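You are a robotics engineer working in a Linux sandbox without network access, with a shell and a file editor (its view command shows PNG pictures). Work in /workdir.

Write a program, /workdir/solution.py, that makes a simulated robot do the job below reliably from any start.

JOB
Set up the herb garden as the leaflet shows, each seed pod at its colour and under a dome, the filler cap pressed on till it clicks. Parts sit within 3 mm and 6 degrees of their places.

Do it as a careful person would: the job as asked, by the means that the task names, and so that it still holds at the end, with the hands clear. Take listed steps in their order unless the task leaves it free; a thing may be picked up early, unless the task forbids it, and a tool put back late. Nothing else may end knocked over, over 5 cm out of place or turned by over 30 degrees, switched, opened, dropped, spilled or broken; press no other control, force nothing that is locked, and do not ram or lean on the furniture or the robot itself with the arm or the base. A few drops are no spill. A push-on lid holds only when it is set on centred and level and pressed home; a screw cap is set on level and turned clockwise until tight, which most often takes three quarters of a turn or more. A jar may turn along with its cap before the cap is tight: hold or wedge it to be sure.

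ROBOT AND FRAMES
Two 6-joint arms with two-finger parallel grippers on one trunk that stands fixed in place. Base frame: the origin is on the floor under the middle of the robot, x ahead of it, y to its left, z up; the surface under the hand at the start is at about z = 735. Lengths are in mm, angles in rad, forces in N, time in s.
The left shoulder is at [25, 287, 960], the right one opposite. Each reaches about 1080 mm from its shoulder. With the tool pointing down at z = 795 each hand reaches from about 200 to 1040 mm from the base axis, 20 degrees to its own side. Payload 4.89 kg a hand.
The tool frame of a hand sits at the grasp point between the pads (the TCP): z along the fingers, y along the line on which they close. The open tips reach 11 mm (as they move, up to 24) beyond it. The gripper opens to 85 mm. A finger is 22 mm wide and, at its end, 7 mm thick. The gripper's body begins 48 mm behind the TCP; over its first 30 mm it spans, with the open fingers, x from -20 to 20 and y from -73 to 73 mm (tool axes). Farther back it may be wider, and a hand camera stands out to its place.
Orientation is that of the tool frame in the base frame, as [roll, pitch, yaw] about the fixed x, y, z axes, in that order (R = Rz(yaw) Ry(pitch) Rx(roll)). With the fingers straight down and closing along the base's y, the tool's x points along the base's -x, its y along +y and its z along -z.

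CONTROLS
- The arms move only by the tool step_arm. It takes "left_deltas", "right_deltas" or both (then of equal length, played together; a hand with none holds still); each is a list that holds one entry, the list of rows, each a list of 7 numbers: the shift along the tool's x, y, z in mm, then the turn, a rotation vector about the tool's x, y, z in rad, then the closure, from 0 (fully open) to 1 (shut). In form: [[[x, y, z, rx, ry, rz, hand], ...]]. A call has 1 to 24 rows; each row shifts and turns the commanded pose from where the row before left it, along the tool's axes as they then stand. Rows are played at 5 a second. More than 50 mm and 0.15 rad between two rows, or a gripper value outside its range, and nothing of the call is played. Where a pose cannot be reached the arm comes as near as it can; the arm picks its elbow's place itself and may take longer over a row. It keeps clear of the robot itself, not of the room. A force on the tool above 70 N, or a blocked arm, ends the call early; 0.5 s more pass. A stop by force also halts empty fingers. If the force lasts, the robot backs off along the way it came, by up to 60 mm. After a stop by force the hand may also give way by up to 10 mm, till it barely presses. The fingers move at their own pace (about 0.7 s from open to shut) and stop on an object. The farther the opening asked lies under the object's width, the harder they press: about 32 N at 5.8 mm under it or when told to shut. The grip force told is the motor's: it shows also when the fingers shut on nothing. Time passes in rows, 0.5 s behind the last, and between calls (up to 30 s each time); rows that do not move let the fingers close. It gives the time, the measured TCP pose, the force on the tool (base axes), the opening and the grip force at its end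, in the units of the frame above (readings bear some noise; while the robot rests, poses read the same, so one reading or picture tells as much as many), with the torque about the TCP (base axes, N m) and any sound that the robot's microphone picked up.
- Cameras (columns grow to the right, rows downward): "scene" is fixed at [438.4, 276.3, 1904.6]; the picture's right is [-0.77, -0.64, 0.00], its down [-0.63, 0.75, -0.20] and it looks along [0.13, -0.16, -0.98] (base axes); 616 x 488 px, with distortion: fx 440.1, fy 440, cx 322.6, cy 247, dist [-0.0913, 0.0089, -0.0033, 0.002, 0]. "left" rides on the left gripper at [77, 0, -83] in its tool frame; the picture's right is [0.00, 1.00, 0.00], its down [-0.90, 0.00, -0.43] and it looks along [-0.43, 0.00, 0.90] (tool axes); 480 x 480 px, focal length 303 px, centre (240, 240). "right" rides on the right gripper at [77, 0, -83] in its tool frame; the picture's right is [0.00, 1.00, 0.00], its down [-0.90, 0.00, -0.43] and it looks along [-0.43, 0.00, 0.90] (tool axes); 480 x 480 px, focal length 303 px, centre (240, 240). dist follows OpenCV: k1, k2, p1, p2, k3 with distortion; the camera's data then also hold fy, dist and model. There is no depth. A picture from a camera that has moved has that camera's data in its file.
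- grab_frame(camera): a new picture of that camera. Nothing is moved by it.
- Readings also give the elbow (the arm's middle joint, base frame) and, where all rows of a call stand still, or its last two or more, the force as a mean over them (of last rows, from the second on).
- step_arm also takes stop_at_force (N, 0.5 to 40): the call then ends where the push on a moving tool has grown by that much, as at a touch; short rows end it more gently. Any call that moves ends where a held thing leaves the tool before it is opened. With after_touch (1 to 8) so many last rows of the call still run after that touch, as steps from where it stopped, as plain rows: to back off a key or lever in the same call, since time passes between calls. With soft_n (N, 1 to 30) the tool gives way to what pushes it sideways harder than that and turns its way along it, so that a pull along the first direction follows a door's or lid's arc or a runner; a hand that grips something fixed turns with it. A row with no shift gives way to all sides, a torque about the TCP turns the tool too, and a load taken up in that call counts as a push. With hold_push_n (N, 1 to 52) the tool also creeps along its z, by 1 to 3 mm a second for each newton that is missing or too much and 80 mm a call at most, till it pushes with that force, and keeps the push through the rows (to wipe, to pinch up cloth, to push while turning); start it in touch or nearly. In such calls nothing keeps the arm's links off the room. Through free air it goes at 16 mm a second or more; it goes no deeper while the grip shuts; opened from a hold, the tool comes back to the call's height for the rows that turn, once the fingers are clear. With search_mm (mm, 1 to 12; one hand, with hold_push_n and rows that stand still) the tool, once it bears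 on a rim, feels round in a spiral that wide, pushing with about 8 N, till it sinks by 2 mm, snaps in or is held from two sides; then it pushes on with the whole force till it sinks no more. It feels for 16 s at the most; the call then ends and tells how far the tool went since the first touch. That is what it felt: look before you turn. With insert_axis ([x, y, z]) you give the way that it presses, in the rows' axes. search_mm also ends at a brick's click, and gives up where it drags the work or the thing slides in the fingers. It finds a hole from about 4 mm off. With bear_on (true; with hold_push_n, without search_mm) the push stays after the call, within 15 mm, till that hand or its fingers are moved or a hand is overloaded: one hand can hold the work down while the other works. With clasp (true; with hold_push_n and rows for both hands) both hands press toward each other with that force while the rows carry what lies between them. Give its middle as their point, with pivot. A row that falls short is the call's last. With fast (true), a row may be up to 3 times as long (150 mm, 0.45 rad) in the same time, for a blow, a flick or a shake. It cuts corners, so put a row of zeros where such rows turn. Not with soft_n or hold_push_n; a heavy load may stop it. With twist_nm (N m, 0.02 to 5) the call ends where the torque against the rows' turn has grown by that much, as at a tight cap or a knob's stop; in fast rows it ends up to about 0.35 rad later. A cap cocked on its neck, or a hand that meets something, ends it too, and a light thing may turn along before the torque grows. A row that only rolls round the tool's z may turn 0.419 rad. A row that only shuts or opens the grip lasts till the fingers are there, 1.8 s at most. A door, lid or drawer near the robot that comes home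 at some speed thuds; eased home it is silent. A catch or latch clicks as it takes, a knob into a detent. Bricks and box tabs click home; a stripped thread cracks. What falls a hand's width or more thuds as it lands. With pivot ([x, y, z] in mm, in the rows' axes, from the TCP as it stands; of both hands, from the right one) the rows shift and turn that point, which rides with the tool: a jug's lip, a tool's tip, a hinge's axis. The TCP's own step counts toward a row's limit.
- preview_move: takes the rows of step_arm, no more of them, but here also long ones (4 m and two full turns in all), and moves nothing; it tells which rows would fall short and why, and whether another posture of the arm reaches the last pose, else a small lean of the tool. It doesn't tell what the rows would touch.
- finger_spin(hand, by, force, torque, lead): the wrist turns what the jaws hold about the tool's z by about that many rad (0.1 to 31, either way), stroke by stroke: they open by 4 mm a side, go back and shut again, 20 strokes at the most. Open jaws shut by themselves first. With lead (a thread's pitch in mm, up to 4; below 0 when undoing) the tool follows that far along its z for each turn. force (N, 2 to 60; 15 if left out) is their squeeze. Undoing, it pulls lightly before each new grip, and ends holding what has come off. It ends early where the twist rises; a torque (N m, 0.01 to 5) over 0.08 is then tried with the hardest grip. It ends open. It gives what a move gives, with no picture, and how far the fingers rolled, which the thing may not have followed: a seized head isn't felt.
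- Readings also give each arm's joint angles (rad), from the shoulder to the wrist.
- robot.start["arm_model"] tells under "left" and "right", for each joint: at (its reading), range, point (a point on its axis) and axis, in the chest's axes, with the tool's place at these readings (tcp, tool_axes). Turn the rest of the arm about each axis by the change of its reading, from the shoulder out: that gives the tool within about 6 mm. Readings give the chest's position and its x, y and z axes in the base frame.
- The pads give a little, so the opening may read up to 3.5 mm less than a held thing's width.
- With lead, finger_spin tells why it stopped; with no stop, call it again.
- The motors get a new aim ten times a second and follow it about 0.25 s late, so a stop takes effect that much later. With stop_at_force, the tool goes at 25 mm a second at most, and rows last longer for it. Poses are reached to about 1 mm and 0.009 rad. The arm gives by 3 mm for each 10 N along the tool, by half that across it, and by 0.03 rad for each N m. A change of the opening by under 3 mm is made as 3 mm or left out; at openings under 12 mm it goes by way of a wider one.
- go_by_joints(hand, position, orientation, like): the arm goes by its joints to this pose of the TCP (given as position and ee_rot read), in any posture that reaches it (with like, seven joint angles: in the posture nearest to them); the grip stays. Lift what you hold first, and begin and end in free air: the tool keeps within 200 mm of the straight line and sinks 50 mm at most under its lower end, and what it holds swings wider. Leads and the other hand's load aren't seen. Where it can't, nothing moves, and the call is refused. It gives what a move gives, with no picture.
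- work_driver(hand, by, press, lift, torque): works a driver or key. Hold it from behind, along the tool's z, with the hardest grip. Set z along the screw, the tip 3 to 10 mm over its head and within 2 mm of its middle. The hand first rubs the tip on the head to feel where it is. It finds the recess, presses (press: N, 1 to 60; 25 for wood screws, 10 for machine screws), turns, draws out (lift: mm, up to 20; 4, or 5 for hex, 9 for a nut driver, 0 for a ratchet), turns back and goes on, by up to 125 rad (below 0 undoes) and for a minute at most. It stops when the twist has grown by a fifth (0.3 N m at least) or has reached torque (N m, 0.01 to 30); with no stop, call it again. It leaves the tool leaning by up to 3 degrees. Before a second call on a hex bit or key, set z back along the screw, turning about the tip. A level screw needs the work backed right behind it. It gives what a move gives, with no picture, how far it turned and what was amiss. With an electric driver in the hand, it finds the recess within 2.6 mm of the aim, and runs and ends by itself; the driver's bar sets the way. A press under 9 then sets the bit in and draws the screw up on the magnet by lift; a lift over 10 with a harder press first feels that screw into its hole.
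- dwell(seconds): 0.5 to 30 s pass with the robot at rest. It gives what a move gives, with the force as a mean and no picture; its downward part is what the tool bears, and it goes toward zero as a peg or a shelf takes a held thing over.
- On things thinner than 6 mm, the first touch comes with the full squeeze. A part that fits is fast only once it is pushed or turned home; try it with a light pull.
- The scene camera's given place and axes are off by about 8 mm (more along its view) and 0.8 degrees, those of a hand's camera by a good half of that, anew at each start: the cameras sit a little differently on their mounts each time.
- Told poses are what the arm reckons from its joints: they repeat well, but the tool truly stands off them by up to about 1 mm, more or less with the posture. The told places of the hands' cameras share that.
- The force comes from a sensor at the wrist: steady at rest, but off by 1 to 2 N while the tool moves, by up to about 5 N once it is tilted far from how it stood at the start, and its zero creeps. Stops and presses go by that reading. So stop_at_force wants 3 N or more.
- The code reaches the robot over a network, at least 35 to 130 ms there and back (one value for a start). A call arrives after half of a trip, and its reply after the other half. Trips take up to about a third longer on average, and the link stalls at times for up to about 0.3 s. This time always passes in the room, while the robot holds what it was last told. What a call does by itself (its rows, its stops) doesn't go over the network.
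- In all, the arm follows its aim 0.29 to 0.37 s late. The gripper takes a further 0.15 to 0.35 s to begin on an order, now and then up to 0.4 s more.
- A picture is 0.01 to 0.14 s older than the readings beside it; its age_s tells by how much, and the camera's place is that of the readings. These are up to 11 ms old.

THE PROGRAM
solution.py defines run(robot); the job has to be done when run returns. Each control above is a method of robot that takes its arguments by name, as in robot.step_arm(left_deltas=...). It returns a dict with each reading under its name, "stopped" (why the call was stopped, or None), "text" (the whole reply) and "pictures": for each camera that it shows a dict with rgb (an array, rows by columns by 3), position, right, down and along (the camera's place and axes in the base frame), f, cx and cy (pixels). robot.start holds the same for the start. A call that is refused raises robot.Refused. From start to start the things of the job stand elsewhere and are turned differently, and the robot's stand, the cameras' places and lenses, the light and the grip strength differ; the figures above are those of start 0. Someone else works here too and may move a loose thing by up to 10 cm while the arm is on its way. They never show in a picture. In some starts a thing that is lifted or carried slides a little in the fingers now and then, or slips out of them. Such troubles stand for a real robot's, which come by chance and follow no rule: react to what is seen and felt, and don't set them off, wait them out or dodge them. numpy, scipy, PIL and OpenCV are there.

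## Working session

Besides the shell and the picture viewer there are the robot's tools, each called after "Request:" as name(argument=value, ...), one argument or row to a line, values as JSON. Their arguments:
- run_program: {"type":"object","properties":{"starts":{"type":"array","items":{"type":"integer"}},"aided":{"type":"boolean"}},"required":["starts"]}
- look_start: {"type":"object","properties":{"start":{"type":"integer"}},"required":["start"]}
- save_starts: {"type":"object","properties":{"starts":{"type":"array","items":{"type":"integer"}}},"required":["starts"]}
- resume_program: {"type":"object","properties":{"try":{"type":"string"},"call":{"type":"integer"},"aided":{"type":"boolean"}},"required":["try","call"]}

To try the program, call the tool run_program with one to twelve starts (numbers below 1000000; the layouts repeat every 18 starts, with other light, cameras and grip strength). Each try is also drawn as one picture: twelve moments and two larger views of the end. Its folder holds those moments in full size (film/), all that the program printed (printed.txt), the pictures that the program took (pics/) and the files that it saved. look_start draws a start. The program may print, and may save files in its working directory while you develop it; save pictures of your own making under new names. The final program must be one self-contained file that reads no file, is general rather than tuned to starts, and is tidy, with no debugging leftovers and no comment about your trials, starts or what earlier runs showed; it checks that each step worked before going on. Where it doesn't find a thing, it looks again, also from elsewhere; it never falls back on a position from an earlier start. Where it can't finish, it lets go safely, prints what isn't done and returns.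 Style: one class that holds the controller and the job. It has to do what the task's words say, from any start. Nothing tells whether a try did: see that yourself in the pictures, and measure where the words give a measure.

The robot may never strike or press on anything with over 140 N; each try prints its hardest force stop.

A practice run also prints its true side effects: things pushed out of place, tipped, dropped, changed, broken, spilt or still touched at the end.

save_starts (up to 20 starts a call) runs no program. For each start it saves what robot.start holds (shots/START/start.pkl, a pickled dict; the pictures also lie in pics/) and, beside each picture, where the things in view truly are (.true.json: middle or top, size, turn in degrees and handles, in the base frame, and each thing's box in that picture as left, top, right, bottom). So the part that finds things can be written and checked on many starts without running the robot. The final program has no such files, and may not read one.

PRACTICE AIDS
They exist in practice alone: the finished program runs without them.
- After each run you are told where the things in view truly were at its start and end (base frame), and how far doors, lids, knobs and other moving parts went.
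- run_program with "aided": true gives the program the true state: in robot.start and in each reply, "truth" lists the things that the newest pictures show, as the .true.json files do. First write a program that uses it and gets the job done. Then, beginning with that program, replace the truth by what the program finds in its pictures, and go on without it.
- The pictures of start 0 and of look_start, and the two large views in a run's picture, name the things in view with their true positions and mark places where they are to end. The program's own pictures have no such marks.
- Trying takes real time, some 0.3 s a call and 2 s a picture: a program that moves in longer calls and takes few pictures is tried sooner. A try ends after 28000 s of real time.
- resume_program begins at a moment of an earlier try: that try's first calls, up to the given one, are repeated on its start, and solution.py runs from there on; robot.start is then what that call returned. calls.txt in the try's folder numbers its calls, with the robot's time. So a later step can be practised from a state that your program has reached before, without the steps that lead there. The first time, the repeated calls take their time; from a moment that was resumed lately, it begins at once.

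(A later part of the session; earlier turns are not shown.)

```bash
cd /workdir/dev; cp ../solution.py /tmp/solution_v8_final.py; cat src/00_head.py src/10_geometry.py src/20_robot.py src/25_kit.py
```

```text
"""Sets up the herb garden: pump, deck, filler cap, net pots, seed pods, domes, lamp post, lamp hood.

The hand cameras calibrate themselves on a survey of the table. Each part is found by fitting the edges
of its model to the pictures, taken by the grasp that leaves the most room at both ends of its way,
measured again in the fingers, lowered by touch and checked in its place.
"""
from contextlib import suppress
from functools import lru_cache
from itertools import combinations

import cv2
import numpy as np
from numpy.linalg import inv, norm
from scipy.optimize import least_squares, linear_sum_assignment
from scipy.spatial import ConvexHull
from scipy.spatial.transform import Rotation

UP = np.array([0.0, 0.0, 1.0])
CIRCLE = np.array([(np.cos(a), np.sin(a)) for a in np.radians(np.arange(0, 360, 10))])
HANDS, OTHER = {'left': 1, 'right': -1}, {'left': 'right', 'right': 'left'}
NOTHING = np.zeros((0, 16))


class Record:
    """A bundle of named values."""

    def __init__(self, **values):
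        self.__dict__.update(values)


class Mishap(Exception):
    """A step did not work; the message says how."""


def cost_of(option):
    return option.cost


# ---------------------------------------------------------------- poses (4 x 4 matrices, mm)

def unit(v):
    return v / (np.linalg.norm(v, axis=-1, keepdims=True) + 1e-12)


def frame(position=(0, 0, 0), axes=None):
    pose = np.eye(4)
    pose[:3, 3] = position
    if axes is not None:
        pose[:3, :3] = axes
    return pose


def turn(axis, degrees):
    return frame(axes=Rotation.from_euler(axis, degrees, degrees=True).as_matrix())


def raised(pose, height):
    return frame((0, 0, height)) @ pose


def apply(pose, points):
    return np.asarray(points, float) @ pose[:3, :3].T + pose[:3, 3]


def nudged(pose, twist, pivot):
    """The pose shifted by twist[:3] and turned by the rotation vector twist[3:] about a point."""
    axes = Rotation.from_rotvec(twist[3:]).as_matrix()
    return frame(pivot + twist[:3] - axes @ pivot, axes) @ pose


def angle_between(a, b):
    return np.degrees(np.arccos(np.clip(unit(a) @ unit(b), -1, 1)))


def tilt_of(pose):
    return angle_between(pose[:3, 2], UP)


def yaw_of(pose):
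    return np.degrees(np.arctan2(pose[1, 0], pose[0, 0]))


def spacing(one, two):
    return norm(one[:3, 3] - two[:3, 3])


def middle_of(thing):
    return apply(thing.pose, thing.kind.middle)


def tool_down(position, yaw=0, lean=0):
    """Tool pose with the fingers down and the camera facing yaw; lean swings the fingers that way."""
    return frame(position) @ turn('z', yaw) @ turn('y', 180 - lean)


def grid(*axes):
    return np.stack(np.meshgrid(*axes, indexing='ij'), -1).reshape(-1, len(axes)).astype(float)


# ---------------------------------------------------------------- shapes
# A piece is (solids, edges). A solid is a box or a cylinder: middle, half sizes, is round, nine axes' entries.
# An edge sample is a point, the normals of the two faces that meet there, and how squarely both faces
# must be seen for it to show where it is not part of the outline.
MARK, SHARP, SMOOTH = 0.0, 0.15, 1.0


def straight_edge(a, b, normal_1, normal_2, sort=SHARP):
    a, b = np.array(a, float), np.array(b, float)
    length = np.linalg.norm(b - a)
    count = int(min(length / 2.9, 8 + length / 9.7)) + 1
    return [[*(a + (b - a) * (i + 0.5) / count), *normal_1, *normal_2, sort] for i in range(count)]


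def outline(x, y, width, depth, z, facing=1, outward=1, sort=SHARP):
    """Edges round a level rectangle."""
    edges = []
    for nx, ny in ((1, 0), (0, 1), (-1, 0), (0, -1)):
        ends = [(x + (nx - s * ny) * width / 2, y + (ny + s * nx) * depth / 2, z) for s in (-1, 1)]
        edges += straight_edge(*ends, (0, 0, facing), (nx * outward, ny * outward, 0), sort)
    return edges


def solid(x, y, width, depth, low, high, is_round=False):
    return [x, y, (low + high) / 2, width / 2, depth / 2, (high - low) / 2, is_round, *np.eye(3).ravel()]


def block(x, y, width, depth, low, high):
    edges = outline(x, y, width, depth, high) + outline(x, y, width, depth, low, -1)
    for sx, sy in grid((-1, 1), (-1, 1)):
        corner = (x + sx * width / 2, y + sy * depth / 2)
        edges += straight_edge((*corner, low), (*corner, high), (sx, 0, 0), (0, sy, 0))
    return [solid(x, y, width, depth, low, high)], edges


def walls(x, y, width, depth, low, high, thickness):
    """A rectangular tube of these outer sizes."""
    solids = []
    for side in (-0.5, 0.5):
        solids += [solid(x + side * (width - thickness), y, thickness, depth, low, high),
                   solid(x, y + side * (depth - thickness), width, thickness, low, high)]
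    mouth = outline(x, y, width - 2 * thickness, depth - 2 * thickness, high, outward=-1, sort=MARK)
    return solids, block(x, y, width, depth, low, high)[1] + mouth


def hole(x, y, radius, z):
    return [], [[x + radius * c, y + radius * s, z, 0, 0, 1, -c, -s, 0, MARK] for c, s in CIRCLE]


def lathe(x, y, profile):
    """A solid of revolution from (radius, height) pairs, listed from the foot up."""
    profile = np.array(profile, float)
    steps = np.diff(profile, axis=0)
    normals = np.vstack([(0, -1), unit(np.c_[steps[:, 1], -steps[:, 0]]), (0, 1)])
    solids, edges = [], []
    for (radius, z), below, above in zip(profile, normals, normals[1:]):
        edges += [[*((x, y) + radius * out), z, *(below[0] * out), below[1], *(above[0] * out), above[1],
                   SHARP if below @ above < 0.5 else SMOOTH] for out in CIRCLE]
    for (r0, z0), (r1, z1), (across, up) in zip(profile, profile[1:], normals[1:]):
        if z1 > z0:
            solids.append(solid(x, y, 2 * min(r0, r1), 2 * min(r0, r1), z0, z1, True))
            for one, two in zip(CIRCLE, np.roll(CIRCLE, 1, axis=0)):
                out = unit(one + two)
                edges += straight_edge((*((x, y) + r0 * out), z0), (*((x, y) + r1 * out), z1),
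                                       (*(across * one), up), (*(across * two), up), SMOOTH)
    return solids, edges


def shape(pieces, clear=False, **traits):
    """A rigid body made of these pieces; clear tells whether one sees through it."""
    solids = np.array([row for piece in pieces for row in piece[0]], float).reshape(-1, 16)
    edges = np.array([row for piece in pieces for row in piece[1]], float)
    low, high = edges[:, :3].min(0), edges[:, :3].max(0)
    points = edges[np.unique(np.round(edges[:, :3] / 4), axis=0, return_index=True)[1], :3]
    return Record(solids=solids, edges=edges, points=points, middle=(low + high) / 2, size=high - low, clear=clear,
                  **traits)


def with_edges(kind, edges, **changes):
    return Record(**vars(kind) | changes | {'edges': edges})


def placed(solids, pose):
    axes = pose[:3, :3] @ solids[:, 7:].reshape(-1, 3, 3)
    return np.c_[apply(pose, solids[:, :3]), solids[:, 3:7], axes.reshape(-1, 9)]


def grown(solids, margin):
    return np.c_[solids[:, :3], solids[:, 3:6] + margin, solids[:, 6:]]


def as_piece(kind, pose):
    """A shape in this pose, as a piece of a larger one."""
    edges, axes = kind.edges, pose[:3, :3].T
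    return placed(kind.solids, pose), np.c_[apply(pose, edges[:, :3]), edges[:, 3:6] @ axes, edges[:, 6:9] @ axes, edges[:, 9]]


def in_solid_axes(solids, points):
    return (points[None] - solids[:, None, :3]) @ solids[:, 7:].reshape(-1, 3, 3)


def gaps(solids, points):
    """Signed distance of each of the placed solids (rows) from each of the points (columns)."""
    local = np.abs(in_solid_axes(solids, points))
    is_round = solids[:, 6] > 0
    local[is_round, :, 0] = np.hypot(local[is_round, :, 0], local[is_round, :, 1])
    local[is_round, :, 1] = 0
    x, y, z = np.moveaxis(local - solids[:, None, 3:6], -1, 0)
    outside = np.sqrt(np.maximum(x, 0) ** 2 + np.maximum(y, 0) ** 2 + np.maximum(z, 0) ** 2)
    return outside + np.minimum(np.maximum(np.maximum(x, y), z), 0)


def nearby(solids, points, margin):
    """Those of the placed solids that may come within the margin of the points."""
    extent = (np.abs(solids[:, 7:].reshape(-1, 3, 3)) @ solids[:, 3:6, None])[..., 0] + margin
    low, high = points.min(0, initial=np.inf), points.max(0, initial=-np.inf)
    return solids[((solids[:, :3] + extent > low) & (solids[:, :3] - extent < high)).all(1)]


def distances(solids, points, limit):
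    """Signed distance of each point from the nearest of the placed solids, up to a limit."""
    return gaps(nearby(solids, points, limit), points).min(0, initial=limit)


def hidden(solids, points, eye):
    """Which of the points have one of the placed solids between them and the eye."""
    if not len(solids) or not len(points):
        return np.zeros(len(points), bool)
    start = in_solid_axes(solids, points)
    way = in_solid_axes(solids, eye[None]) - start + 1e-9
    half = solids[:, None, 3:6] - 0.3
    crossings = np.stack([(-half - start) / way, (half - start) / way])
    enter, leave = crossings.min(0).max(-1), crossings.max(0).min(-1)
    a = (way[..., :2] ** 2).sum(-1)
    b = (way[..., :2] * start[..., :2]).sum(-1)
    root = np.sqrt(np.maximum(b * b - a * ((start[..., :2] ** 2).sum(-1) - half[..., 0] ** 2), 0))
    is_round = solids[:, 6:7] > 0
    enter = np.where(is_round, np.maximum(enter, (-b - root) / a), enter)
    leave = np.where(is_round, np.minimum(leave, (-b + root) / a), leave)
    return (np.maximum(enter, 0) < np.minimum(leave, 1)).any(0)


# ---------------------------------------------------------------- the robot
WIDE_OPEN = 85
ROOMY, EXTRA_MOVE, LAST_RESORT = 36, 15, 1000
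SHOULDER = np.array([60, 420, 960])
CAMERA = frame((77.3, 0.4, -83.4)) @ turn('y', -25.5) @ turn('z', 90)
CLEAR_SIGHT = np.array([-0.24, 0, 0.97])
ALL_SIDES = ((0, 15), (90, 10), (0, -12), (0, -33), (-90, 10))
THREE_SIDES = ((0, -33), (-80, 15), (0, 10))
TABLE_TOP = np.array([solid(0, 0, 4000, 4000, -100, 0)])
BEAM = np.array([solid(0, 0, 350, 960, 600, 800)])


def tip_reach(opening):
    """How far the fingertips stand beyond the TCP: they swing forward as they close."""
    return np.sqrt(57 ** 2 - (opening / 2 - 6.3) ** 2) - 33


@lru_cache(None)
def hand_shape(opening):
    """The gripper in the tool frame. Its body and camera are drawn a little too large."""
    tip = tip_reach(opening)
    fingers = [block(0, side * (opening + inner + outer) / 2, width, outer - inner, tip - back, tip - front)
               for width, inner, outer, back, front in ((22, 0, 8, 5, 0), (22, 0, 11, 10, 5), (22, 0, 13, 40, 10),
                                                        (30, 0, 24, 46, 40), (38, -4, 33, 70, 46)) for side in (-1, 1)]
    fingers.append(block(0, 0, 40, 128 + opening / 5, -100, -48))
    body = [block(0, 0, 80, 80, -190, -90), block(70, 0, 72, 38, -130, -75), block(-43, 0, 32, 42, -130, -77)]
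    return shape(fingers + body, fingers=grown(shape(fingers).solids, 1.5))


def open_pads():
    """The edges that the two wide-open finger pads show to the hand's camera, in the tool frame."""
    pieces = []
    for side in (-1, 1):
        ends = (((11, 44.13, -25.4), (11, 44.13, 6)), ((11, 49.31, -25.4), (11, 49.31, 6)),
                ((11, 45, -26.37), (11, 48.4, -26.37)), ((11, 45, 7.73), (11, 48.4, 7.73)),
                ((-11, 42.77, -25.4), (-11, 42.77, 6)), ((-6, 42.77, 11.2), (6, 42.77, 11.2)))
        for a, b in np.array(ends) * (1, side, 1):
            sight = unit(CAMERA[:3, 3] - (a + b) / 2)
            normal = unit(np.cross(sight, b - a))
            pieces.append(([], straight_edge(a, b, normal, np.cross(unit(b - a), normal), -1)))
    return shape(pieces)


def arm(hand, tool):
    """The arm's posture at a tool pose: the wrist's links, its roll, its stretch, and the space left to the robot."""
    side, wrist = HANDS[hand], apply(tool, (0, 0, -242))
    base = SHOULDER * (1, side, 1)
    offset = wrist - base
    heading = np.arctan2(offset[1], offset[0]) + side * np.arcsin(134 / max(norm(offset[:2]), 134))
    out = np.array([np.cos(heading), np.sin(heading), 0])
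    across = np.array([-out[1], out[0], 0])
    link = unit(np.cross(tool[:3, 2], across))
    offset -= 100 * link
    stretch = np.hypot(offset @ out, offset[2]) * (offset @ out > 40)
    space = min(stretch - 205, norm(apply(tool, CAMERA[:3, 3]) - base + 180 * side * across) - 140,
                norm(wrist[:2] - base[:2] * (1, -1)) - 330)
    return Record(link=link, roll=np.arctan2(link @ tool[:3, 1], -link @ tool[:3, 0]), stretch=stretch, space=space,
                  joints=wrist - np.outer((0, 50, 100, 100, 100), link) + np.outer((0, 0, 0, 65, 130), side * across))


def leaning(tool):
    lean = angle_between(tool[:3, 2], -UP)
    return (lean / 14) ** 2 if lean < 58 else np.inf


def strain(hand, tool):
    """How awkward a tool pose is for the arm; infinite where it is out of reach."""
    posture = arm(hand, tool)
    if posture.space < 0 or posture.stretch > 808 or abs(posture.roll) > 2.93:
        return np.inf
    return leaning(tool) + (posture.roll / 2) ** 2 + ((posture.stretch - 505) / 270) ** 12


def sweep(hand, start, end, count):
    """Poses from start to end that keep clear of the robot; the wrist rolls the way round that its range allows."""
    first, last = arm(hand, start), arm(hand, end)
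    poses = np.linspace(start, end, count + 1)
    for pose, (roll, space) in zip(poses, np.linspace((first.roll, first.space), (last.roll, last.space), count + 1)):
        z = pose[:3, 2] = unit(pose[:3, 2])
        while (posture := arm(hand, pose)).space < min(space, 70) - 1:
            pose[0, 3] += 1
        x = pose[:3, 0] = -posture.link * np.cos(roll) - np.cross(z, posture.link) * np.sin(roll)
        pose[:3, 1] = np.cross(z, x)
    return poses


def rows_along(poses):
    """The shifts and turns that lead from each pose to the next."""
    steps = inv(poses[:-1]) @ poses[1:]
    return np.c_[steps[:, :3, 3], Rotation.from_matrix(steps[:, :3, :3]).as_rotvec()]


def path(hand, start, end, stride):
    """The poses after start that lead to end in rows of at most stride mm."""
    count = 1
    while True:
        poses = sweep(hand, start, end, count)
        rows = rows_along(poses)
        excess = max(norm(rows[:, :3], axis=1).max() / stride, norm(rows[:, 3:], axis=1).max() / 0.145)
        if excess <= 1:
            return poses[1:]
        count = int(count * excess) + 1


def viewpoint(hand, target, distance, yaw, lean, lowest):
    """A tool pose within reach, no lower than lowest, from which the camera has the target clear of the fingers."""
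    tool = tool_down((0, 0, 0), yaw, lean)
    sight, camera = apply(tool, CLEAR_SIGHT), apply(tool, CAMERA[:3, 3])
    distance = max(distance, (target[2] - camera[2] - lowest) / sight[2])
    tool[:3, 3] = target - distance * sight - camera
    outward = unit(np.array([max(target[0] - 60, 200), target[1] - 420 * HANDS[hand]]))
    for _ in range(40):
        posture = arm(hand, tool)
        tool[:2, 3] += 10 * outward * (int(posture.space < 30) - int(posture.stretch > 795))
    return tool


def footprint(hand, tool):
    """Points along an arm and its hand, seen from above."""
    corners = np.vstack([SHOULDER * (1, HANDS[hand], 1), arm(hand, tool).joints[::-1], (tool @ CAMERA)[:3, 3], tool[:3, 3]])
    return np.linspace(corners[:-1, :2], corners[1:, :2], 10).reshape(-1, 2)


def crowding(hand, tool, opening, room):
    """How closely the hand comes to the solids and the edge points of a room; infinite where it would touch."""
    body = hand_shape(opening)
    points = apply(tool, body.points)
    close = room.points[((room.points > points.min(0) - 12) & (room.points < points.max(0) + 12)).all(1)]
    points = points[points[:, 2] < close[:, 2].max(initial=points[:, 2].min()) + 12]
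    clearances = np.r_[gaps(nearby(room.solids, points, 12), points).min(1),
                       distances(placed(body.solids, tool), close, 12).min(initial=12),
                       distances(room.solids, arm(hand, tool).joints, 82).min() - 70,
                       distances(room.furniture, apply(tool, body.points[::9]), 32).min() - 20]
    return np.inf if clearances.min() < 0.8 else np.maximum(30 / clearances ** 2 - 0.2, 0).sum()


def side_viewpoint(holder, tool, target, lowest, room):
    """Where the free hand, clear of the other arm, sees a target across that one's line of sight; None if nowhere."""
    hand, taken, found = OTHER[holder], footprint(holder, tool), [Record(pose=None, cost=60)]
    for yaw, lean, distance in grid(ALL_ROUND, (20, 35, 50), (360, 440)):
        pose = viewpoint(hand, target, distance, yaw, lean, lowest)
        sight, own_sight = (target - (each @ CAMERA)[:3, 3] for each in (pose, tool))
        clear = norm(footprint(hand, pose)[:, None] - taken, axis=2).min() > 170
        if clear and angle_between(sight, pose[:3, :3] @ CLEAR_SIGHT) < 8:
            alike = abs(unit(sight) @ unit(own_sight)) - abs(unit(sight) @ tool[:3, 1])
            cost = strain(hand, pose) + crowding(hand, pose, WIDE_OPEN, room) + 30 * alike + norm(sight) / 15
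            found.append(Record(pose=pose, cost=cost))
    return min(found, key=cost_of).pose


# ---------------------------------------------------------------- the kit
# A part's origin lies in the middle of its underside, with z up as it is to sit.
HOLES = [(48 * i, -11.8) for i in range(-2, 3)]
STRIP = grid(np.arange(-14, 15, 2), (-41, -40, -39), [5.5])
TRAY_FLOOR, CAP_STROKE, SEATED_PROOF, PATIENCE = 4, 1.4, 0.35, 12
POD_TOP = np.array([(radius * c, radius * s, z) for radius, z in ((8.5, 60), (11.3, 53)) for c, s in CIRCLE])
ALL_ROUND, ACROSS_Y, ACROSS_X = range(0, 360, 15), (0, 180), (90, 270)
STEEP, SLANTED = (0, -12, 12, -24, 24), (0, -12, 12, -24, 24, -36, 36, -45, 45)


def grasps(spot, width, azimuths, leans=STEEP, cost=0.0):
    """Ways to hold a part that is this wide, with the fingertips reaching down to the origin of the frame spot."""
    found = []
    for azimuth, lean in grid(azimuths, leans):
        aside = np.clip(lean / 7, -6, 6)
        tips = tool_down(UP * (11 - abs(aside)) * abs(np.sin(np.radians(lean))), azimuth, lean)
        found.append(Record(pose=spot @ tips @ frame((-aside, 0, -tip_reach(width))), width=width, cost=cost))
    return found


def side_grasps(height, width, depth, faces, cost=0.0):
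    """Ways to hold a part from its side, with the fingertips reaching this far past its axis."""
    spots = [frame(UP * height) @ turn('z', face) @ turn('y', 90) @ frame(-UP * depth) for face in faces]
    return [grasp for spot in spots for grasp in grasps(spot, width, ACROSS_Y, SLANTED + (-54,), cost)]


def end_grasps(length, depth):
    """Ways to hold a lying round part between its two ends."""
    spots = [frame(UP * length / 2) @ turn('z', face) @ turn('y', 90) @ frame(-UP * depth) for face in ACROSS_Y]
    return [grasp for spot in spots for grasp in grasps(spot, length, ACROSS_X, SLANTED, 2)]


def part(name, pieces, period=360, holds=(), toppled=(), **traits):
    """A kind of thing.

    period: the turn in degrees after which it is the same again, 0 if it is round.
    toppled: the turns that lay it down. entry: how far it goes down into or over its seat.
    nests: how deep it may stand in a hole. shelves: the heights at which other things may lie on it.
    proof: the share of its edges that pictures have to show. black: whether it is darker than all round it.
    leeway, rise, slant: how far off its place its top may look, how much too high any corner, and how tilted.
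    drop: how far above its seat it may be let go. squeeze: how far under its width the fingers are sent.
    spiral: how widely its seat is felt for.
    """
    usual = dict(entry=0, nests=0, shelves=(), proof=0.4, black=False, leeway=4, rise=12, slant=6, drop=4,
                 squeeze=9, spiral=4)
    kind = shape(pieces, name=name, period=period, grasps=holds, **usual | traits)
    kind.large, kind.seated = kind.size.max() > 150, kind
    lying = [attitude @ frame(-kind.middle) for attitude in toppled]
    kind.lying = [raised(pose, -apply(pose, kind.points)[:, 2].min()) for pose in lying]
    return kind


def headings(kind, rests, step):
    """These ways to rest, each turned on the table in steps of so many degrees till it is the same again."""
    return [turn('z', yaw) @ rest for rest in rests
            for yaw in np.arange(0, 360 if 1 < tilt_of(rest) < 179 else kind.period or 1, step)]


def tray(rack_y, *fittings):
    rim = walls(0, 0, 282.4, 328.4, 0, 10.5, 5)[0], block(0, 0, 282.4, 328.4, 0, 10.5)[1]
    floor = [solid(0, 0, 274, 320, 0, TRAY_FLOOR)], []
    return part('tray', [rim, floor, block(0, rack_y, 256, 40, 4, 26), *fittings], shelves=(26,))


POST_STAND = [solid(-95, -115, 40, 24, 4, 33)], walls(-95, -115, 40, 24, 4, 33, 4.3)[1]
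TRAYS = {'left': tray(-26, POST_STAND), 'right': tray(-30.5)}
BOARD = as_piece(shape([block(0, 1, 420, 2, 0, 303)]), frame(2 * UP) @ turn('x', -30))
LEAFLET = part('leaflet', [BOARD, block(0, 97, 420, 192, 0, 2)], proof=0.55)
TANK_FLOOR = [solid(0, 0, 255, 114.5, 0, 6)], block(0, 0, 255, 114.5, 0, 9)[1]
TANK = part('tank', [walls(0, 0, 259, 118.6, 0, 76, 2.1), walls(0, 74.4, 41, 26.4, 0, 76, 5.2),
                     walls(0, 33.2, 47.4, 37.3, 9, 16.5, 2.7), TANK_FLOOR,
                     block(124.4, 0, 6, 114, 9, 70.3), block(-124.4, 0, 6, 114, 9, 70.3)], shelves=(9,))
PUMP = part('pump', [block(0, 0, 39.4, 29.7, 0, 33), lathe(0, 0, [(4.7, 33), (4.7, 43.5)])], 180,
            grasps(frame(UP * 20), 40, ACROSS_X, SLANTED) + grasps(frame(UP * 25), 40, ACROSS_X, cost=4)
            + grasps(frame(UP * 22), 30, ACROSS_Y, SLANTED) + grasps(frame(UP * 35), 9, ALL_ROUND, cost=25)
            + side_grasps(17, 40, 0, ACROSS_X, 4) + side_grasps(17, 30, -3, ACROSS_Y, 4),
            [turn('x', 90), turn('y', 90)], entry=8, proof=0.28, black=True)
DECK = part('deck', [block(0, 0, 250, 110, 0, 5), lathe(0, 37.2, [(13, 5), (13, 23.5)]), hole(0, 37.2, 8.8, 23.5),
                     *(hole(x, y, 15.8, 5) for x, y in HOLES),
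                     *(([], outline(x, -39.8, 36.3, 7.6, 5.3, sort=MARK)) for x, _ in HOLES)], 360,
            grasps(frame((0, 37.2, 8)), 26, ACROSS_X) + grasps(frame((0, 37.2, 8)), 26, ALL_ROUND, cost=4), entry=5,
            shelves=(5.5,), proof=0.41, rise=3.7, drop=3)
# In the tank the deck's dark outline cannot be told from the dark gap round it.
DECK.seated = with_edges(DECK, DECK.edges[(np.abs(DECK.edges[:, :2]) < (124, 54)).all(1)])
CAP = part('filler cap', [lathe(0, 0, [(16.5, 0), (16.5, 13.1)])], 0, grasps(frame(UP * 3), 33, ALL_ROUND),
           entry=10, proof=0.56)
POT = part('net pot', [lathe(0, 0, [(11.8, 0), (13.8, 20), (15.8, 39.9), (19.1, 39.9), (19.1, 52)]),
                       hole(0, 0, 13.3, 52)], 0,
           grasps(frame(UP * 42.5), 38, ALL_ROUND, SLANTED) + side_grasps(44, 38, 5, ACROSS_Y)
           + side_grasps(25, 29, 5, ACROSS_Y) + end_grasps(52, 6), [turn('y', 80), turn('y', 180)], entry=40, nests=41,
           proof=0.48, leeway=6, slant=20, drop=8, squeeze=5.5)
POD = part('seed pod', [lathe(0, 0, [(7.5, 0), (9.4, 23), (11.2, 45.7), (11.3, 45.7), (11.3, 59.9)])], 0,
           grasps(frame(UP * 50), 22, ALL_ROUND, SLANTED) + side_grasps(48, 22, 5, ACROSS_Y) + end_grasps(60, 4),
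           [turn('y', 85)], entry=46, nests=48, leeway=6, slant=20, drop=8, squeeze=3)
DOME = part('dome', [lathe(0, 0, [(20.9, 0), (20.7, 20), (20, 27), (18.3, 32), (12, 35), (5, 36)])], 0,
            grasps(frame(UP * 11), 43, ALL_ROUND) + side_grasps(17, 43, 7, ACROSS_Y) + end_grasps(36, -2),
            [turn('y', 90), turn('y', 180)], entry=12, clear=True, proof=0.36, leeway=9, slant=20, drop=6, squeeze=4.5)
# On a pot the dome's foot cannot be told from the pot's rim.
DOME.seated = with_edges(DOME, DOME.edges[DOME.edges[:, 2] > 13])
POST = part('lamp post', [block(0, 0, 30, 14, 0, 173), block(0, 0, 22, 9.5, 173, 198)], 180,
            grasps(frame(UP * 148), 14, ACROSS_Y, SLANTED) + grasps(frame(UP * 148), 30, ACROSS_X, SLANTED)
            + [grasp for height in (65, 95, 115, 135) for width, depth, faces, cost in
               ((30, 1, ACROSS_X, 18), (30, 5, ACROSS_X, 4), (30, 12, ACROSS_X, 2), (14, 9, ACROSS_Y, 2))
               for grasp in side_grasps(height, width, depth, faces, cost + 4 + abs(height - 95) / 20)],
            [turn('x', 90), turn('y', 90)], entry=57, nests=59, proof=0.44, leeway=7, drop=25, spiral=7)
HOOD = part('lamp hood', [walls(0, 0, 33, 21, 0, 28, 5.3), block(0, -87.2, 234, 49.2, 0, 13.3),
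                          block(0, -36.5, 32.6, 52, 0, 12.6), hole(95.9, -87.2, 5.6, 13.3)], 360,
            grasps(frame((0, -44, 2)), 33, ACROSS_X, SLANTED), entry=25, shelves=(13,), proof=0.5, leeway=6)
STOCK = ((DECK, 'left'), (HOOD, 'right'), (POT, 'left'), (POD, 'right'), (CAP, 'left'), (DOME, 'right'),
         (POST, 'left'), (PUMP, 'left'))


def leaflet_steps():
    """The steps in the leaflet's order: a kind of part, the step that it sits on, and where on that."""
    def step(kind, base, *offset):
        return Record(kind=kind, base=base, offset=frame(offset), part=None, hue=np.zeros(3), tries=0)

    deck, post = step(DECK, None, 0, 0, 70.3), step(POST, None, 0, 74.4, 19)
    pots = [step(POT, deck, *HOLES[index], -34.6) for index in (2, 1, 3, 0, 4)]
    return [step(PUMP, None, 0, 33, 9), deck, step(CAP, deck, 0, 37.2, 13.4), *pots,
            *(step(POD, pot, 0, 0, 4) for pot in pots), *(step(DOME, pot, 0, 0, 40) for pot in pots),
            post, step(HOOD, post, 0, 0, 173)]
```

```bash
cd /workdir/dev; cat src/40_move.py src/50_see.py
```

```text
class Gardener:
    """Drives the robot, keeps track of the parts and puts them together."""

    def __init__(self, robot):
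        self.robot, self.reading, self.heard = robot, robot.start, ''
        self.aim = {hand: self.measured(hand) for hand in HANDS}
        self.opening = dict.fromkeys(HANDS, WIDE_OPEN)
        self.mount = dict.fromkeys(HANDS, frame())
        self.table = 735.0
        self.steps = leaflet_steps()
        self.things = [Record(kind=kind, pose=None, last_seen=None, sought_at=None, misses=0)
                       for kind in (*TRAYS.values(), TANK, LEAFLET, *(step.kind for step in self.steps))]
        self.trays, self.tank, self.leaflet = dict(zip(TRAYS, self.things)), *self.things[2:4]
        self.out_of_reach = {hand: [] for hand in HANDS}
        self.held = None
        self.inspected = None

    # ------------------------------------------------------------ moving

    def measured(self, hand):
        axes = Rotation.from_euler('xyz', self.reading[hand + '_ee_rot']).as_matrix()
        return frame(self.reading[hand + '_position'], axes)

    def width(self, hand):
        return self.reading[hand + '_grip_width']

    def force(self, hand):
        return np.array(self.reading[hand + '_contact_force'])

    def load(self, hand):
        """The thing that a hand holds, if any."""
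        return self.held.thing if self.held and self.held.hand == hand else None

    def play(self, hand, rows, **options):
        """Plays rows of shifts and turns; tells whether they ran to their end."""
        rows = [[*row, 1 - self.opening[hand] / WIDE_OPEN] for row in np.asarray(rows).tolist()]
        for first in range(0, len(rows), 24):
            try:
                self.reading = self.robot.step_arm(**{hand + '_deltas': [rows[first:first + 24]]}, **options)
            except self.robot.Refused as refusal:
                raise Mishap(f'a move was refused: {refusal}') from refusal
            self.heard += str(self.reading.get('heard') or '')
            if self.reading['stopped'] or self.fell_short():
                if 'changed by as much' not in str(self.reading['stopped']): log('   stop:', str(self.reading['stopped'])[:200], self.force(hand))  #D
                return False
        return True

    def fell_short(self):
        return 'out of reach' in self.reading['text']

    def move(self, hand, *goals, stride=45, **options):
        """Moves through the poses and comes to rest; tells whether the hand got there."""
        legs = [path(hand, start, end, stride) for start, end in zip((self.aim[hand], *goals), goals)]
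        poses = np.vstack([[self.aim[hand]], *legs, [goals[-1]] * 2])
        drift = 6 + 0.025 * spacing(self.aim[hand], goals[-1])
        arrived = (self.play(hand, rows_along(poses), **options)
                   and spacing(self.measured(hand), goals[-1]) < drift + 0.4 * norm(self.force(hand)))
        self.aim[hand] = goals[-1] if arrived else self.measured(hand)
        if not arrived and not self.reading['stopped']: log('   SHORT', ps(goals[-1]), ps(self.aim[hand]), [l for l in self.reading['text'].split('\n') if 'reach' in l])  #D
        if self.fell_short() and spacing(self.aim[hand], goals[-1]) < 200:
            self.out_of_reach[hand].append(goals[-1])
        if self.load(hand):
            self.check_grip(settle=not arrived)
        return arrived

    def set_fingers(self, hand, opening):
        self.opening[hand] = float(np.clip(opening, 0, WIDE_OPEN))
        self.play(hand, np.zeros((4, 6)))

    def gripping(self, hand):
        return self.width(hand) > 3 and self.reading[hand + '_grasp_force'] > 4

    def check_grip(self, settle):
        """Keeps track of the held thing, or of where it fell from."""
        hand, thing = self.held.hand, self.held.thing
        thing.pose = self.measured(hand) @ thing.in_hand
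        thing.last_seen = middle_of(thing)
        if settle:
            self.set_fingers(hand, self.opening[hand])
        if not self.gripping(hand):
            self.held = None
            self.lose(thing)
            self.move(hand, raised(self.aim[hand], max(self.table + 260 - self.aim[hand][2, 3], 20)), stride=20)
            raise Mishap(f'the {thing.kind.name} slipped out of the fingers')

    def travel(self, hand, goal, roughly=False):
        """Goes to a pose in free air, or roughly as near as the arm reaches, over whatever is in the way."""
        start, load = self.aim[hand], self.load(hand)
        solids, points = self.room(load).solids, hand_shape(round(self.width(hand))).points[::3]
        if load:
            points = np.vstack([points, apply(load.in_hand, load.kind.points[::2])])

        def clearance(tool):
            return min(distances(solids, apply(tool, points), 18).min(),
                       distances(solids, arm(hand, tool).joints, 88).min() - 70)

        needed = min(clearance(start), clearance(goal)) - 1
        for level in np.arange(min(start[2, 3], goal[2, 3], self.table + 400), self.table + 480, 20):
            out, back = (raised(pose, max(level - pose[2, 3], 0)) for pose in (start, goal))
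            if all(clearance(tool) > needed for tool in sweep(hand, out, back, 2 * len(path(hand, out, back, 35)))):
                break
        if not (self.move(hand, out, back, goal, stride=32 if load else 45) or roughly and self.fell_short()):
            raise Mishap(f'the {hand} hand was stopped on its way')

    def stand_aside(self, hand):
        """Lifts a hand away to its own side."""
        rest = tool_down((430, 560 * HANDS[hand], self.table + 440))
        if self.load(hand):
            x, y, _ = self.trays[hand].last_seen
            rest = frame((0.8 * x, y + 120 * HANDS[hand], self.table + 330), self.aim[hand][:3, :3])
        if spacing(self.aim[hand], rest) > 10:
            self.travel(hand, rest, roughly=True)

    def take_turn(self, hand):
        """Clears the table for one hand."""
        self.stand_aside(OTHER[hand])

    # ------------------------------------------------------------ knowing where things are

    def located(self, *without):
        return [thing for thing in self.things if thing.pose is not None and thing not in without]

    def missing(self, kind=None):
        return [thing for thing in self.things if thing.pose is None and kind in (None, thing.kind)]

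    def garden(self):
        """The tank and the parts that are in their places."""
        return [self.tank, *(step.part for step in self.steps if step.part)]

    def loose(self, kind=None):
        """The parts that are not yet in their places."""
        garden = self.garden()
        return [thing for thing in self.things if thing.kind.grasps and thing not in garden and kind in (None, thing.kind)]

    def opaque(self, *without):
        return np.vstack([NOTHING, *(placed(thing.kind.solids, thing.pose)
                                     for thing in self.located(*without) if not thing.kind.clear)])

    def board(self):
        """The leaflet's board, with a margin round it."""
        return NOTHING if self.leaflet.pose is None else placed(grown(LEAFLET.solids[:1], 6), self.leaflet.pose)

    def seat(self, step):
        """Where the part of a step belongs."""
        base = step.base
        return (self.tank.pose if base is None else base.part.pose if base.part else self.seat(base)) @ step.offset

    def floor_under(self, point):
        trays = [tray.pose[2, 3] + TRAY_FLOOR for tray in self.trays.values() if tray.pose is not None
                 and (np.abs(apply(inv(tray.pose), point)[:2]) < tray.kind.size[:2] / 2).all()]
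        return max(trays, default=self.table)

    def lose(self, thing):
        log('   LOST', thing.kind.name, ps(thing.pose))  #D
        thing.pose, thing.sought_at = None, None

    def at_seat(self, kind, pose):
        return self.tank.pose is not None and tilt_of(pose) < 35 and any(
            norm(apply(pose, kind.middle) - apply(self.seat(step), kind.middle)) < 25
            for step in self.steps if step.kind is kind)

    def impossible(self, kind, pose, score):
        """Whether a finding would hang in the air, be inside something, or be a drawing on the leaflet."""
        def exposed(kind, pose):
            stout = kind is PUMP or kind is DOME
            points = np.vstack([kind.points, (kind.points + kind.middle) / 2]) if stout else kind.points
            return apply(pose, points[points[:, 2] >= kind.nests * (tilt_of(pose) < 15)])

        def inside(solids, points):
            return (distances(solids, points, 0) < -overlap).sum() > 1

        middle, points = apply(pose, kind.middle), apply(pose, kind.points)
        overlap = 4.5 if score > kind.proof + 0.15 else 2.5
        return (points[:, 2].min() < self.table - 6 or distances(self.room().solids, points, 7).min() > 6
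                or kind is POST and distances(self.board(), points, 16).min() < 15
                or any(other.kind is kind and norm(middle - middle_of(other)) < 15 for other in self.located())
                or any(inside(placed(kind.solids, pose), exposed(other.kind, other.pose))
                       or inside(placed(other.kind.solids, other.pose), exposed(kind, pose))
                       for other in self.located(*(self.garden() if self.at_seat(kind, pose) else ()))))

    # ------------------------------------------------------------ looking

    def snap(self, hand):
        picture = self.robot.grab_frame(camera=hand)['pictures'][hand]
        view = view_of(picture, self.width(hand))
        view.pose, view.tool = view.told @ self.mount[hand], view.told @ inv(CAMERA)
        keep_view(self, hand, view, picture)  #D
        self.aim[hand] = frame(view.tool[:3, 3], self.aim[hand][:3, :3])
        return view

    def look_at(self, hand, target, angles, distance):
        """Pictures of a spot from each (yaw, lean), taken from above anything that may stand there."""
        hand, views = OTHER[hand] if self.load(hand) else hand, []
        self.take_turn(hand)
        self.opening[hand] = WIDE_OPEN
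        leaflet_missed = self.leaflet.pose is None and self.leaflet.last_seen is not None
        lowest = self.table + 255 + 70 * leaflet_missed
        for yaw, lean in angles:
            self.travel(hand, viewpoint(hand, target, distance, yaw * HANDS[hand], lean, lowest), roughly=True)
            views.append(self.snap(hand))
        return views

    def evidence(self, kind, pose, views, others, wanted=1):
        """How well the views bear out that a thing has this pose; less if they show fewer edge samples than wanted."""
        near = views_on(kind, pose, views)
        score, count = match(kind, pose, near, others)
        score = (score + shift_scores(kind, pose, np.zeros((1, 3)), near)[0]) / 2 * min(count / wanted, 1)
        return score if len(near) > 1 and not too_bright(kind, pose, near, others) else 0

    def judge(self, kind, poses, views):
        """The poses refined, each with its evidence."""
        others = self.opaque()
        for pose in poses:
            near, upright = views_on(kind, pose, views), tilt_of(pose) < 0.01
            pose = fit(kind, pose, near, others, UPRIGHT if upright else ANY_WAY)
            above = pose[2, 3] - self.floor_under(pose[:3, 3])
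            if upright and kind.grasps and -10 < above < 5:
                pose = fit(kind, raised(pose, -above), near, others, SLIDING, (2, 1.5))
            # A bare pot with its pod has much the look of a dome.
            looks, weight = (kind.seated, 0.75) if kind is DOME and self.at_seat(kind, pose) else (kind, 1)
            yield Record(pose=pose, score=weight * self.evidence(looks, pose, views, others, 130), views=views)

    def candidates(self, kind, centre, radius, views):
        """Batches of likely poses for things of a kind: standing, lying, at their seats, on top of other things."""
        low, high = np.array(centre[:2]) - radius, np.array(centre[:2]) + radius
        floor, count = self.table + TRAY_FLOOR / 2, 3 if kind.size[0] > 200 else 20
        yield search(kind, [frame()], low, high, floor, views, count)
        if kind is POST:
            near = views_of(np.array([*centre[:2], floor]), views, 7)
            yield [pose for point, along in straight_lines(near, self.table, self.located(), self.opaque(), 10)
                   for pose in poses_along(kind, point, along, views_of(point, views, 5))]
        elif kind.lying:
            yield search(kind, kind.lying, low, high, floor, views, count)
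        if kind.grasps and self.tank.pose is not None:
            seats = [self.seat(step) for step in self.steps if step.kind is kind and not step.part]
            yield [perched(kind, seat, views) for seat in seats if norm(seat[:2, 3] - centre[:2]) < radius]
            for thing in self.located():
                for level in thing.kind.shelves if tilt_of(thing.pose) < 5 else ():
                    outline_points = apply(thing.pose, thing.kind.points)[:, :2]
                    first, last = np.maximum(low, outline_points.min(0)), np.minimum(high, outline_points.max(0))
                    for rests in ([frame()], kind.lying) if (first < last).all() else ():
                        yield search(kind, rests, first, last, thing.pose[2, 3] + level, views, 4) if rests else []

    def adopt(self, kind, findings, least):
        """Takes the best findings with at least this score for the missing things of a kind."""
        for found in sorted(findings, key=lambda found: -found.score):
            if found.score > least and self.missing(kind) and not self.impossible(kind, found.pose, found.score):
                thing = self.missing(kind)[0]
                thing.pose, thing.margin = found.pose, found.score - kind.proof
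                if thing.margin > 0.1:
                    thing.last_seen = middle_of(thing)
                log('   found', kind.name, ps(found.pose), round(found.score, 2))  #D
                if kind is POD:
                    thing.hue = unit(tint(apply(found.pose, POD_TOP), found.views, self.opaque()))

    def find(self, kind, centre, radius, views, weigh_all=False):
        """Looks in the views for the missing things of a kind; gives all the findings that it has weighed."""
        findings = []
        for poses in self.candidates(kind, centre, radius, views) if self.missing(kind) else ():
            findings += self.judge(kind, poses, views)
            self.adopt(kind, findings, np.inf if weigh_all else kind.proof + 0.05)
            if not self.missing(kind):
                break
        self.adopt(kind, findings, kind.proof)
        if self.missing(kind): log('   not found', kind.name, [(ps(f.pose), round(f.score, 2)) for f in sorted(findings, key=lambda f: -f.score) if not self.impossible(kind, f.pose, f.score)][:2])  #D
        return findings

    def review(self, thing, views):
        """Follows a thing that has been nudged a little, and gives up a part that the views do not bear out."""
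        kind, others, near = thing.kind, self.opaque(thing), np.arange(-12, 12.1, 0.8)
        turned = [nudged(thing.pose, np.r_[0, 0, 0, angle * UP], middle_of(thing)) for angle in np.radians(range(-3, 4))]
        pose = fit(kind, likeliest(kind, turned, grid(near, near, [0]), views), views, others, SLIDING, (2, 1.5))
        before, now = (self.evidence(kind, guess, views, others) for guess in (thing.pose, pose))
        log('   review', kind.name, round(before, 2), round(now, 2), (pose - thing.pose)[:2, 3].round(1))  #D
        if now > max(before + 0.08, kind.proof):
            thing.pose = pose
        elif kind.grasps and 0 != before < 0.6 * kind.proof:
            self.lose(thing)

    def look_for(self, thing, attempt):
        """Looks for a thing where it was last seen, round the kit and all over the table, from new sides each time.

        If it shows clearly nowhere, the best of the faint findings is taken for it.
        """
        angles, faint = np.array(ALL_SIDES) + (20 * (attempt % 3 - 1), 0), []
        places = [(thing.last_seen, 130)]
        for centres in ([each.last_seen for each in (self.tank, *self.trays.values())], grid([620], (0, 350, -350), [0])):
            places += [(centre, 280) for centre in sorted(centres, key=lambda centre: norm(centre - thing.last_seen))]
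        for centre, radius in places:
            target = np.array([*centre[:2], self.table + 30])
            views = self.look_at('left' if centre[1] > 0 else 'right', target, angles, 230 + 0.7 * radius)
            for other in self.located(*self.garden()):
                if norm(middle_of(other)[:2] - centre[:2]) < radius + 100 * other.kind.large:
                    self.review(other, views)
            kinds = dict.fromkeys(other.kind for other in self.missing())
            findings = {kind: self.find(kind, centre, radius, views, weigh_all=kind.clear) for kind in kinds}
            if thing.pose is not None:
                return
            faint += findings[thing.kind]
        self.adopt(thing.kind, faint, 0.8 * thing.kind.proof)
        if thing.pose is None:
            raise Mishap(f'the {thing.kind.name} is nowhere to be seen')

    def survey(self):
        """Pictures the trays, the tank and the leaflet, calibrates the cameras on them, and finds what they show."""
        views, centres = [], {}
        for hand in HANDS:
            self.move(hand, raised(self.aim[hand], self.table + 415 - self.aim[hand][2, 3]))
        for hand, side in HANDS.items():
            self.take_turn(hand)
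            own = []
            for x in (740, 420):
                self.travel(hand, tool_down((x, 250 * side, self.table + 415)))
                own.append(self.snap(hand))
            centres[hand] = darkest_patch(own, (330, 320 * side - 230), (950, 320 * side + 230), self.table)
            own += self.look_at(hand, centres[hand] + 15 * UP, ALL_SIDES, 370)
            own += self.look_at(hand, centres[hand] + (200, -300 * side, 70), [(-15, 15)], 480)
            self.mount[hand] = calibrate(own)
            for view in own:
                view.pose = view.told @ self.mount[hand]
            views += own
        self.take_stock(views, centres)

    def take_stock(self, views, centres):
        """Finds the trays, the tank, the leaflet behind it and the parts in the survey's views."""
        for hand, tray in self.trays.items():
            tray.last_seen = centres[hand]
            self.find(tray.kind, centres[hand], 70, views)
        self.tank.last_seen = sum(centres.values()) / 2
        self.leaflet.last_seen = self.tank.last_seen + (200, 0, 0)
        for thing in (self.tank, self.leaflet):
            self.find(thing.kind, thing.last_seen, 150, views)
        findings = {}
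        for kind, hand in STOCK:
            tray, large = self.trays[hand].pose, kind.size[0] > 200
            centre = centres[hand] if tray is None else apply(tray, (0, 91 * large, 0))
            for thing in self.missing(kind):
                thing.last_seen = centre
            findings[kind] = self.find(kind, centre, 70 if large else 240, views)
        # A part that shows only faintly, or lies partly out of sight, is left to a closer look of its own.
        for kind in findings:
            self.adopt(kind, findings[kind], 0.8 * kind.proof)
        for thing in self.located(self.tank, self.leaflet, *self.trays.values()):
            ends = apply(thing.pose, thing.kind.points[[0, -1]])
            if thing.margin < 0.05 or tilt_of(thing.pose) > 5 and any(len(views_of(end, views, 2)) < 2 for end in ends):
                thing.last_seen = middle_of(thing)
                self.lose(thing)

    # ------------------------------------------------------------ checking the garden

    def assembly(self, things):
        """Those of these things that are not clear, as one shape in the tank's frame."""
        return shape([as_piece(thing.kind.seated, inv(self.tank.pose) @ thing.pose)
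                      for thing in things if not thing.kind.clear], period=360)

    def side_view(self, holder):
        """A picture by the free hand, with its camera shifted so that it shows the garden where the other knows it."""
        view, tank = self.snap(OTHER[holder]), self.tank.pose
        view.fingers = np.vstack([view.fingers, placed(hand_shape(round(self.width(holder))).solids, self.aim[holder])])
        seen = fit(self.assembly(self.garden()), tank, [view], self.opaque(*self.garden()), ANY_WAY[:, :3] / 4)
        log('   side', view.n, (seen - tank)[:3, 3].round(1), np.array(match(self.assembly(self.garden()), seen, [view], self.opaque(*self.garden()))))  #D
        view.pose = tank @ inv(seen) @ view.pose
        return view

    def register(self, views, reach, unchecked=()):
        """Moves the garden to where the views show its checked parts, up to reach mm away; tells whether they do."""
        garden, tank = self.garden(), self.tank.pose
        checked = [thing for thing in garden if thing not in unchecked]
        whole, others, starts = self.assembly(checked), self.opaque(*checked), [tank]
        if reach > 20:
            starts += search(whole, [frame()], tank[:2, 3] - reach, tank[:2, 3] + reach, self.table, views, 2)
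        elif reach:
            near = np.linspace(-reach, reach, 29)
            starts.append(likeliest(whole, [tank @ turn('z', yaw) for yaw in range(-6, 7)], grid(near, near, [0]), views))
        pose, score, count = best_fit(whole, starts, views, others, UPRIGHT if reach else UPRIGHT / (8, 8, 30, 300))
        log(f'   register v{views[-1].n} {score:.2f}/{count} d={(pose[:3, 3] - tank[:3, 3]).round(1)} yaw {yaw_of(pose) - yaw_of(tank):.2f}')  #D
        for thing in garden if score > SEATED_PROOF and count > 25 else ():
            thing.pose = pose @ inv(tank) @ thing.pose
        return score > SEATED_PROOF or count < 250

    def in_place(self, step, pose):
        """Whether a part in this pose sits as the step wants it."""
        kind, off = step.kind, inv(self.seat(step)) @ pose
        top = kind.middle + UP * kind.size / 2
        yaw = (yaw_of(off) + 45) % kind.period - 45 if kind.period else 0
        return (norm(apply(off, top) - top) < kind.leeway and abs(yaw) < 6 and tilt_of(pose) < kind.slant
                and (apply(off, kind.points) - kind.points)[:, 2].max() < kind.rise)

    def sits(self, step, views):
        """Measures a seated part again; tells whether it is in its place, as far as the views show it."""
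        kind, seat, others = step.kind.seated, self.seat(step), self.opaque(step.part)
        starts = [seat, *(frame((*way, 0)) @ seat for way in 2.2 * CIRCLE[::9])]
        bare = kind.large and len(views) > 1 and not any(other.base is step and other.part for other in self.steps)
        how = (ANY_WAY, (4, 3, 2, 1.5)) if bare else (SLIDING / 5, (2, 2, 1.5))
        pose, score, count = best_fit(kind, starts, views, others, *how)
        shows = score > (0.55 if kind.black else 1) * SEATED_PROOF and not too_bright(kind, pose, views, others)
        fine = shows and self.in_place(step, pose)
        if kind is POD:
            fine &= tint(apply(pose, POD_TOP), views, others) @ step.hue > 0.22
        note_seat(self, step, pose, score, count, fine, views)  #D
        if fine and count > 60 and len(views) > 1:
            pose = raised(pose, seat[2, 3] - pose[2, 3])
            # What goes onto a small part follows its play only half way, so that the offsets do not add up.
            step.part.pose = pose if kind.large else frame((pose - seat)[:3, 3] / 2) @ seat
        return fine or count < 20 + 10 * len(views)

    def inspect(self, hand, angles, steps):
        """Measures the garden from these sides; gives those of the steps whose parts are not in their places."""
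        centre = apply(self.tank.pose, (0, 10, 60 + 45 * (self.loose(POST) == [])))
        views = self.look_at(hand, centre, angles, 270)
        if not self.register(views, 18, [step.part for step in steps if step.kind.large]):
            self.register(views, 130)
            raise Mishap('the tank is not where it was')
        for step in self.steps:
            if step.kind is POD and step.base.base.part and len(self.loose(POD)) == len(HOLES):
                strip = STRIP + (step.base.offset[0, 3], 0, 0)
                step.hue = unit(tint(apply(step.base.base.part.pose, strip), views, self.opaque()))
        return [step for step in self.steps if step.part and not self.sits(step, views) and step in steps]
```

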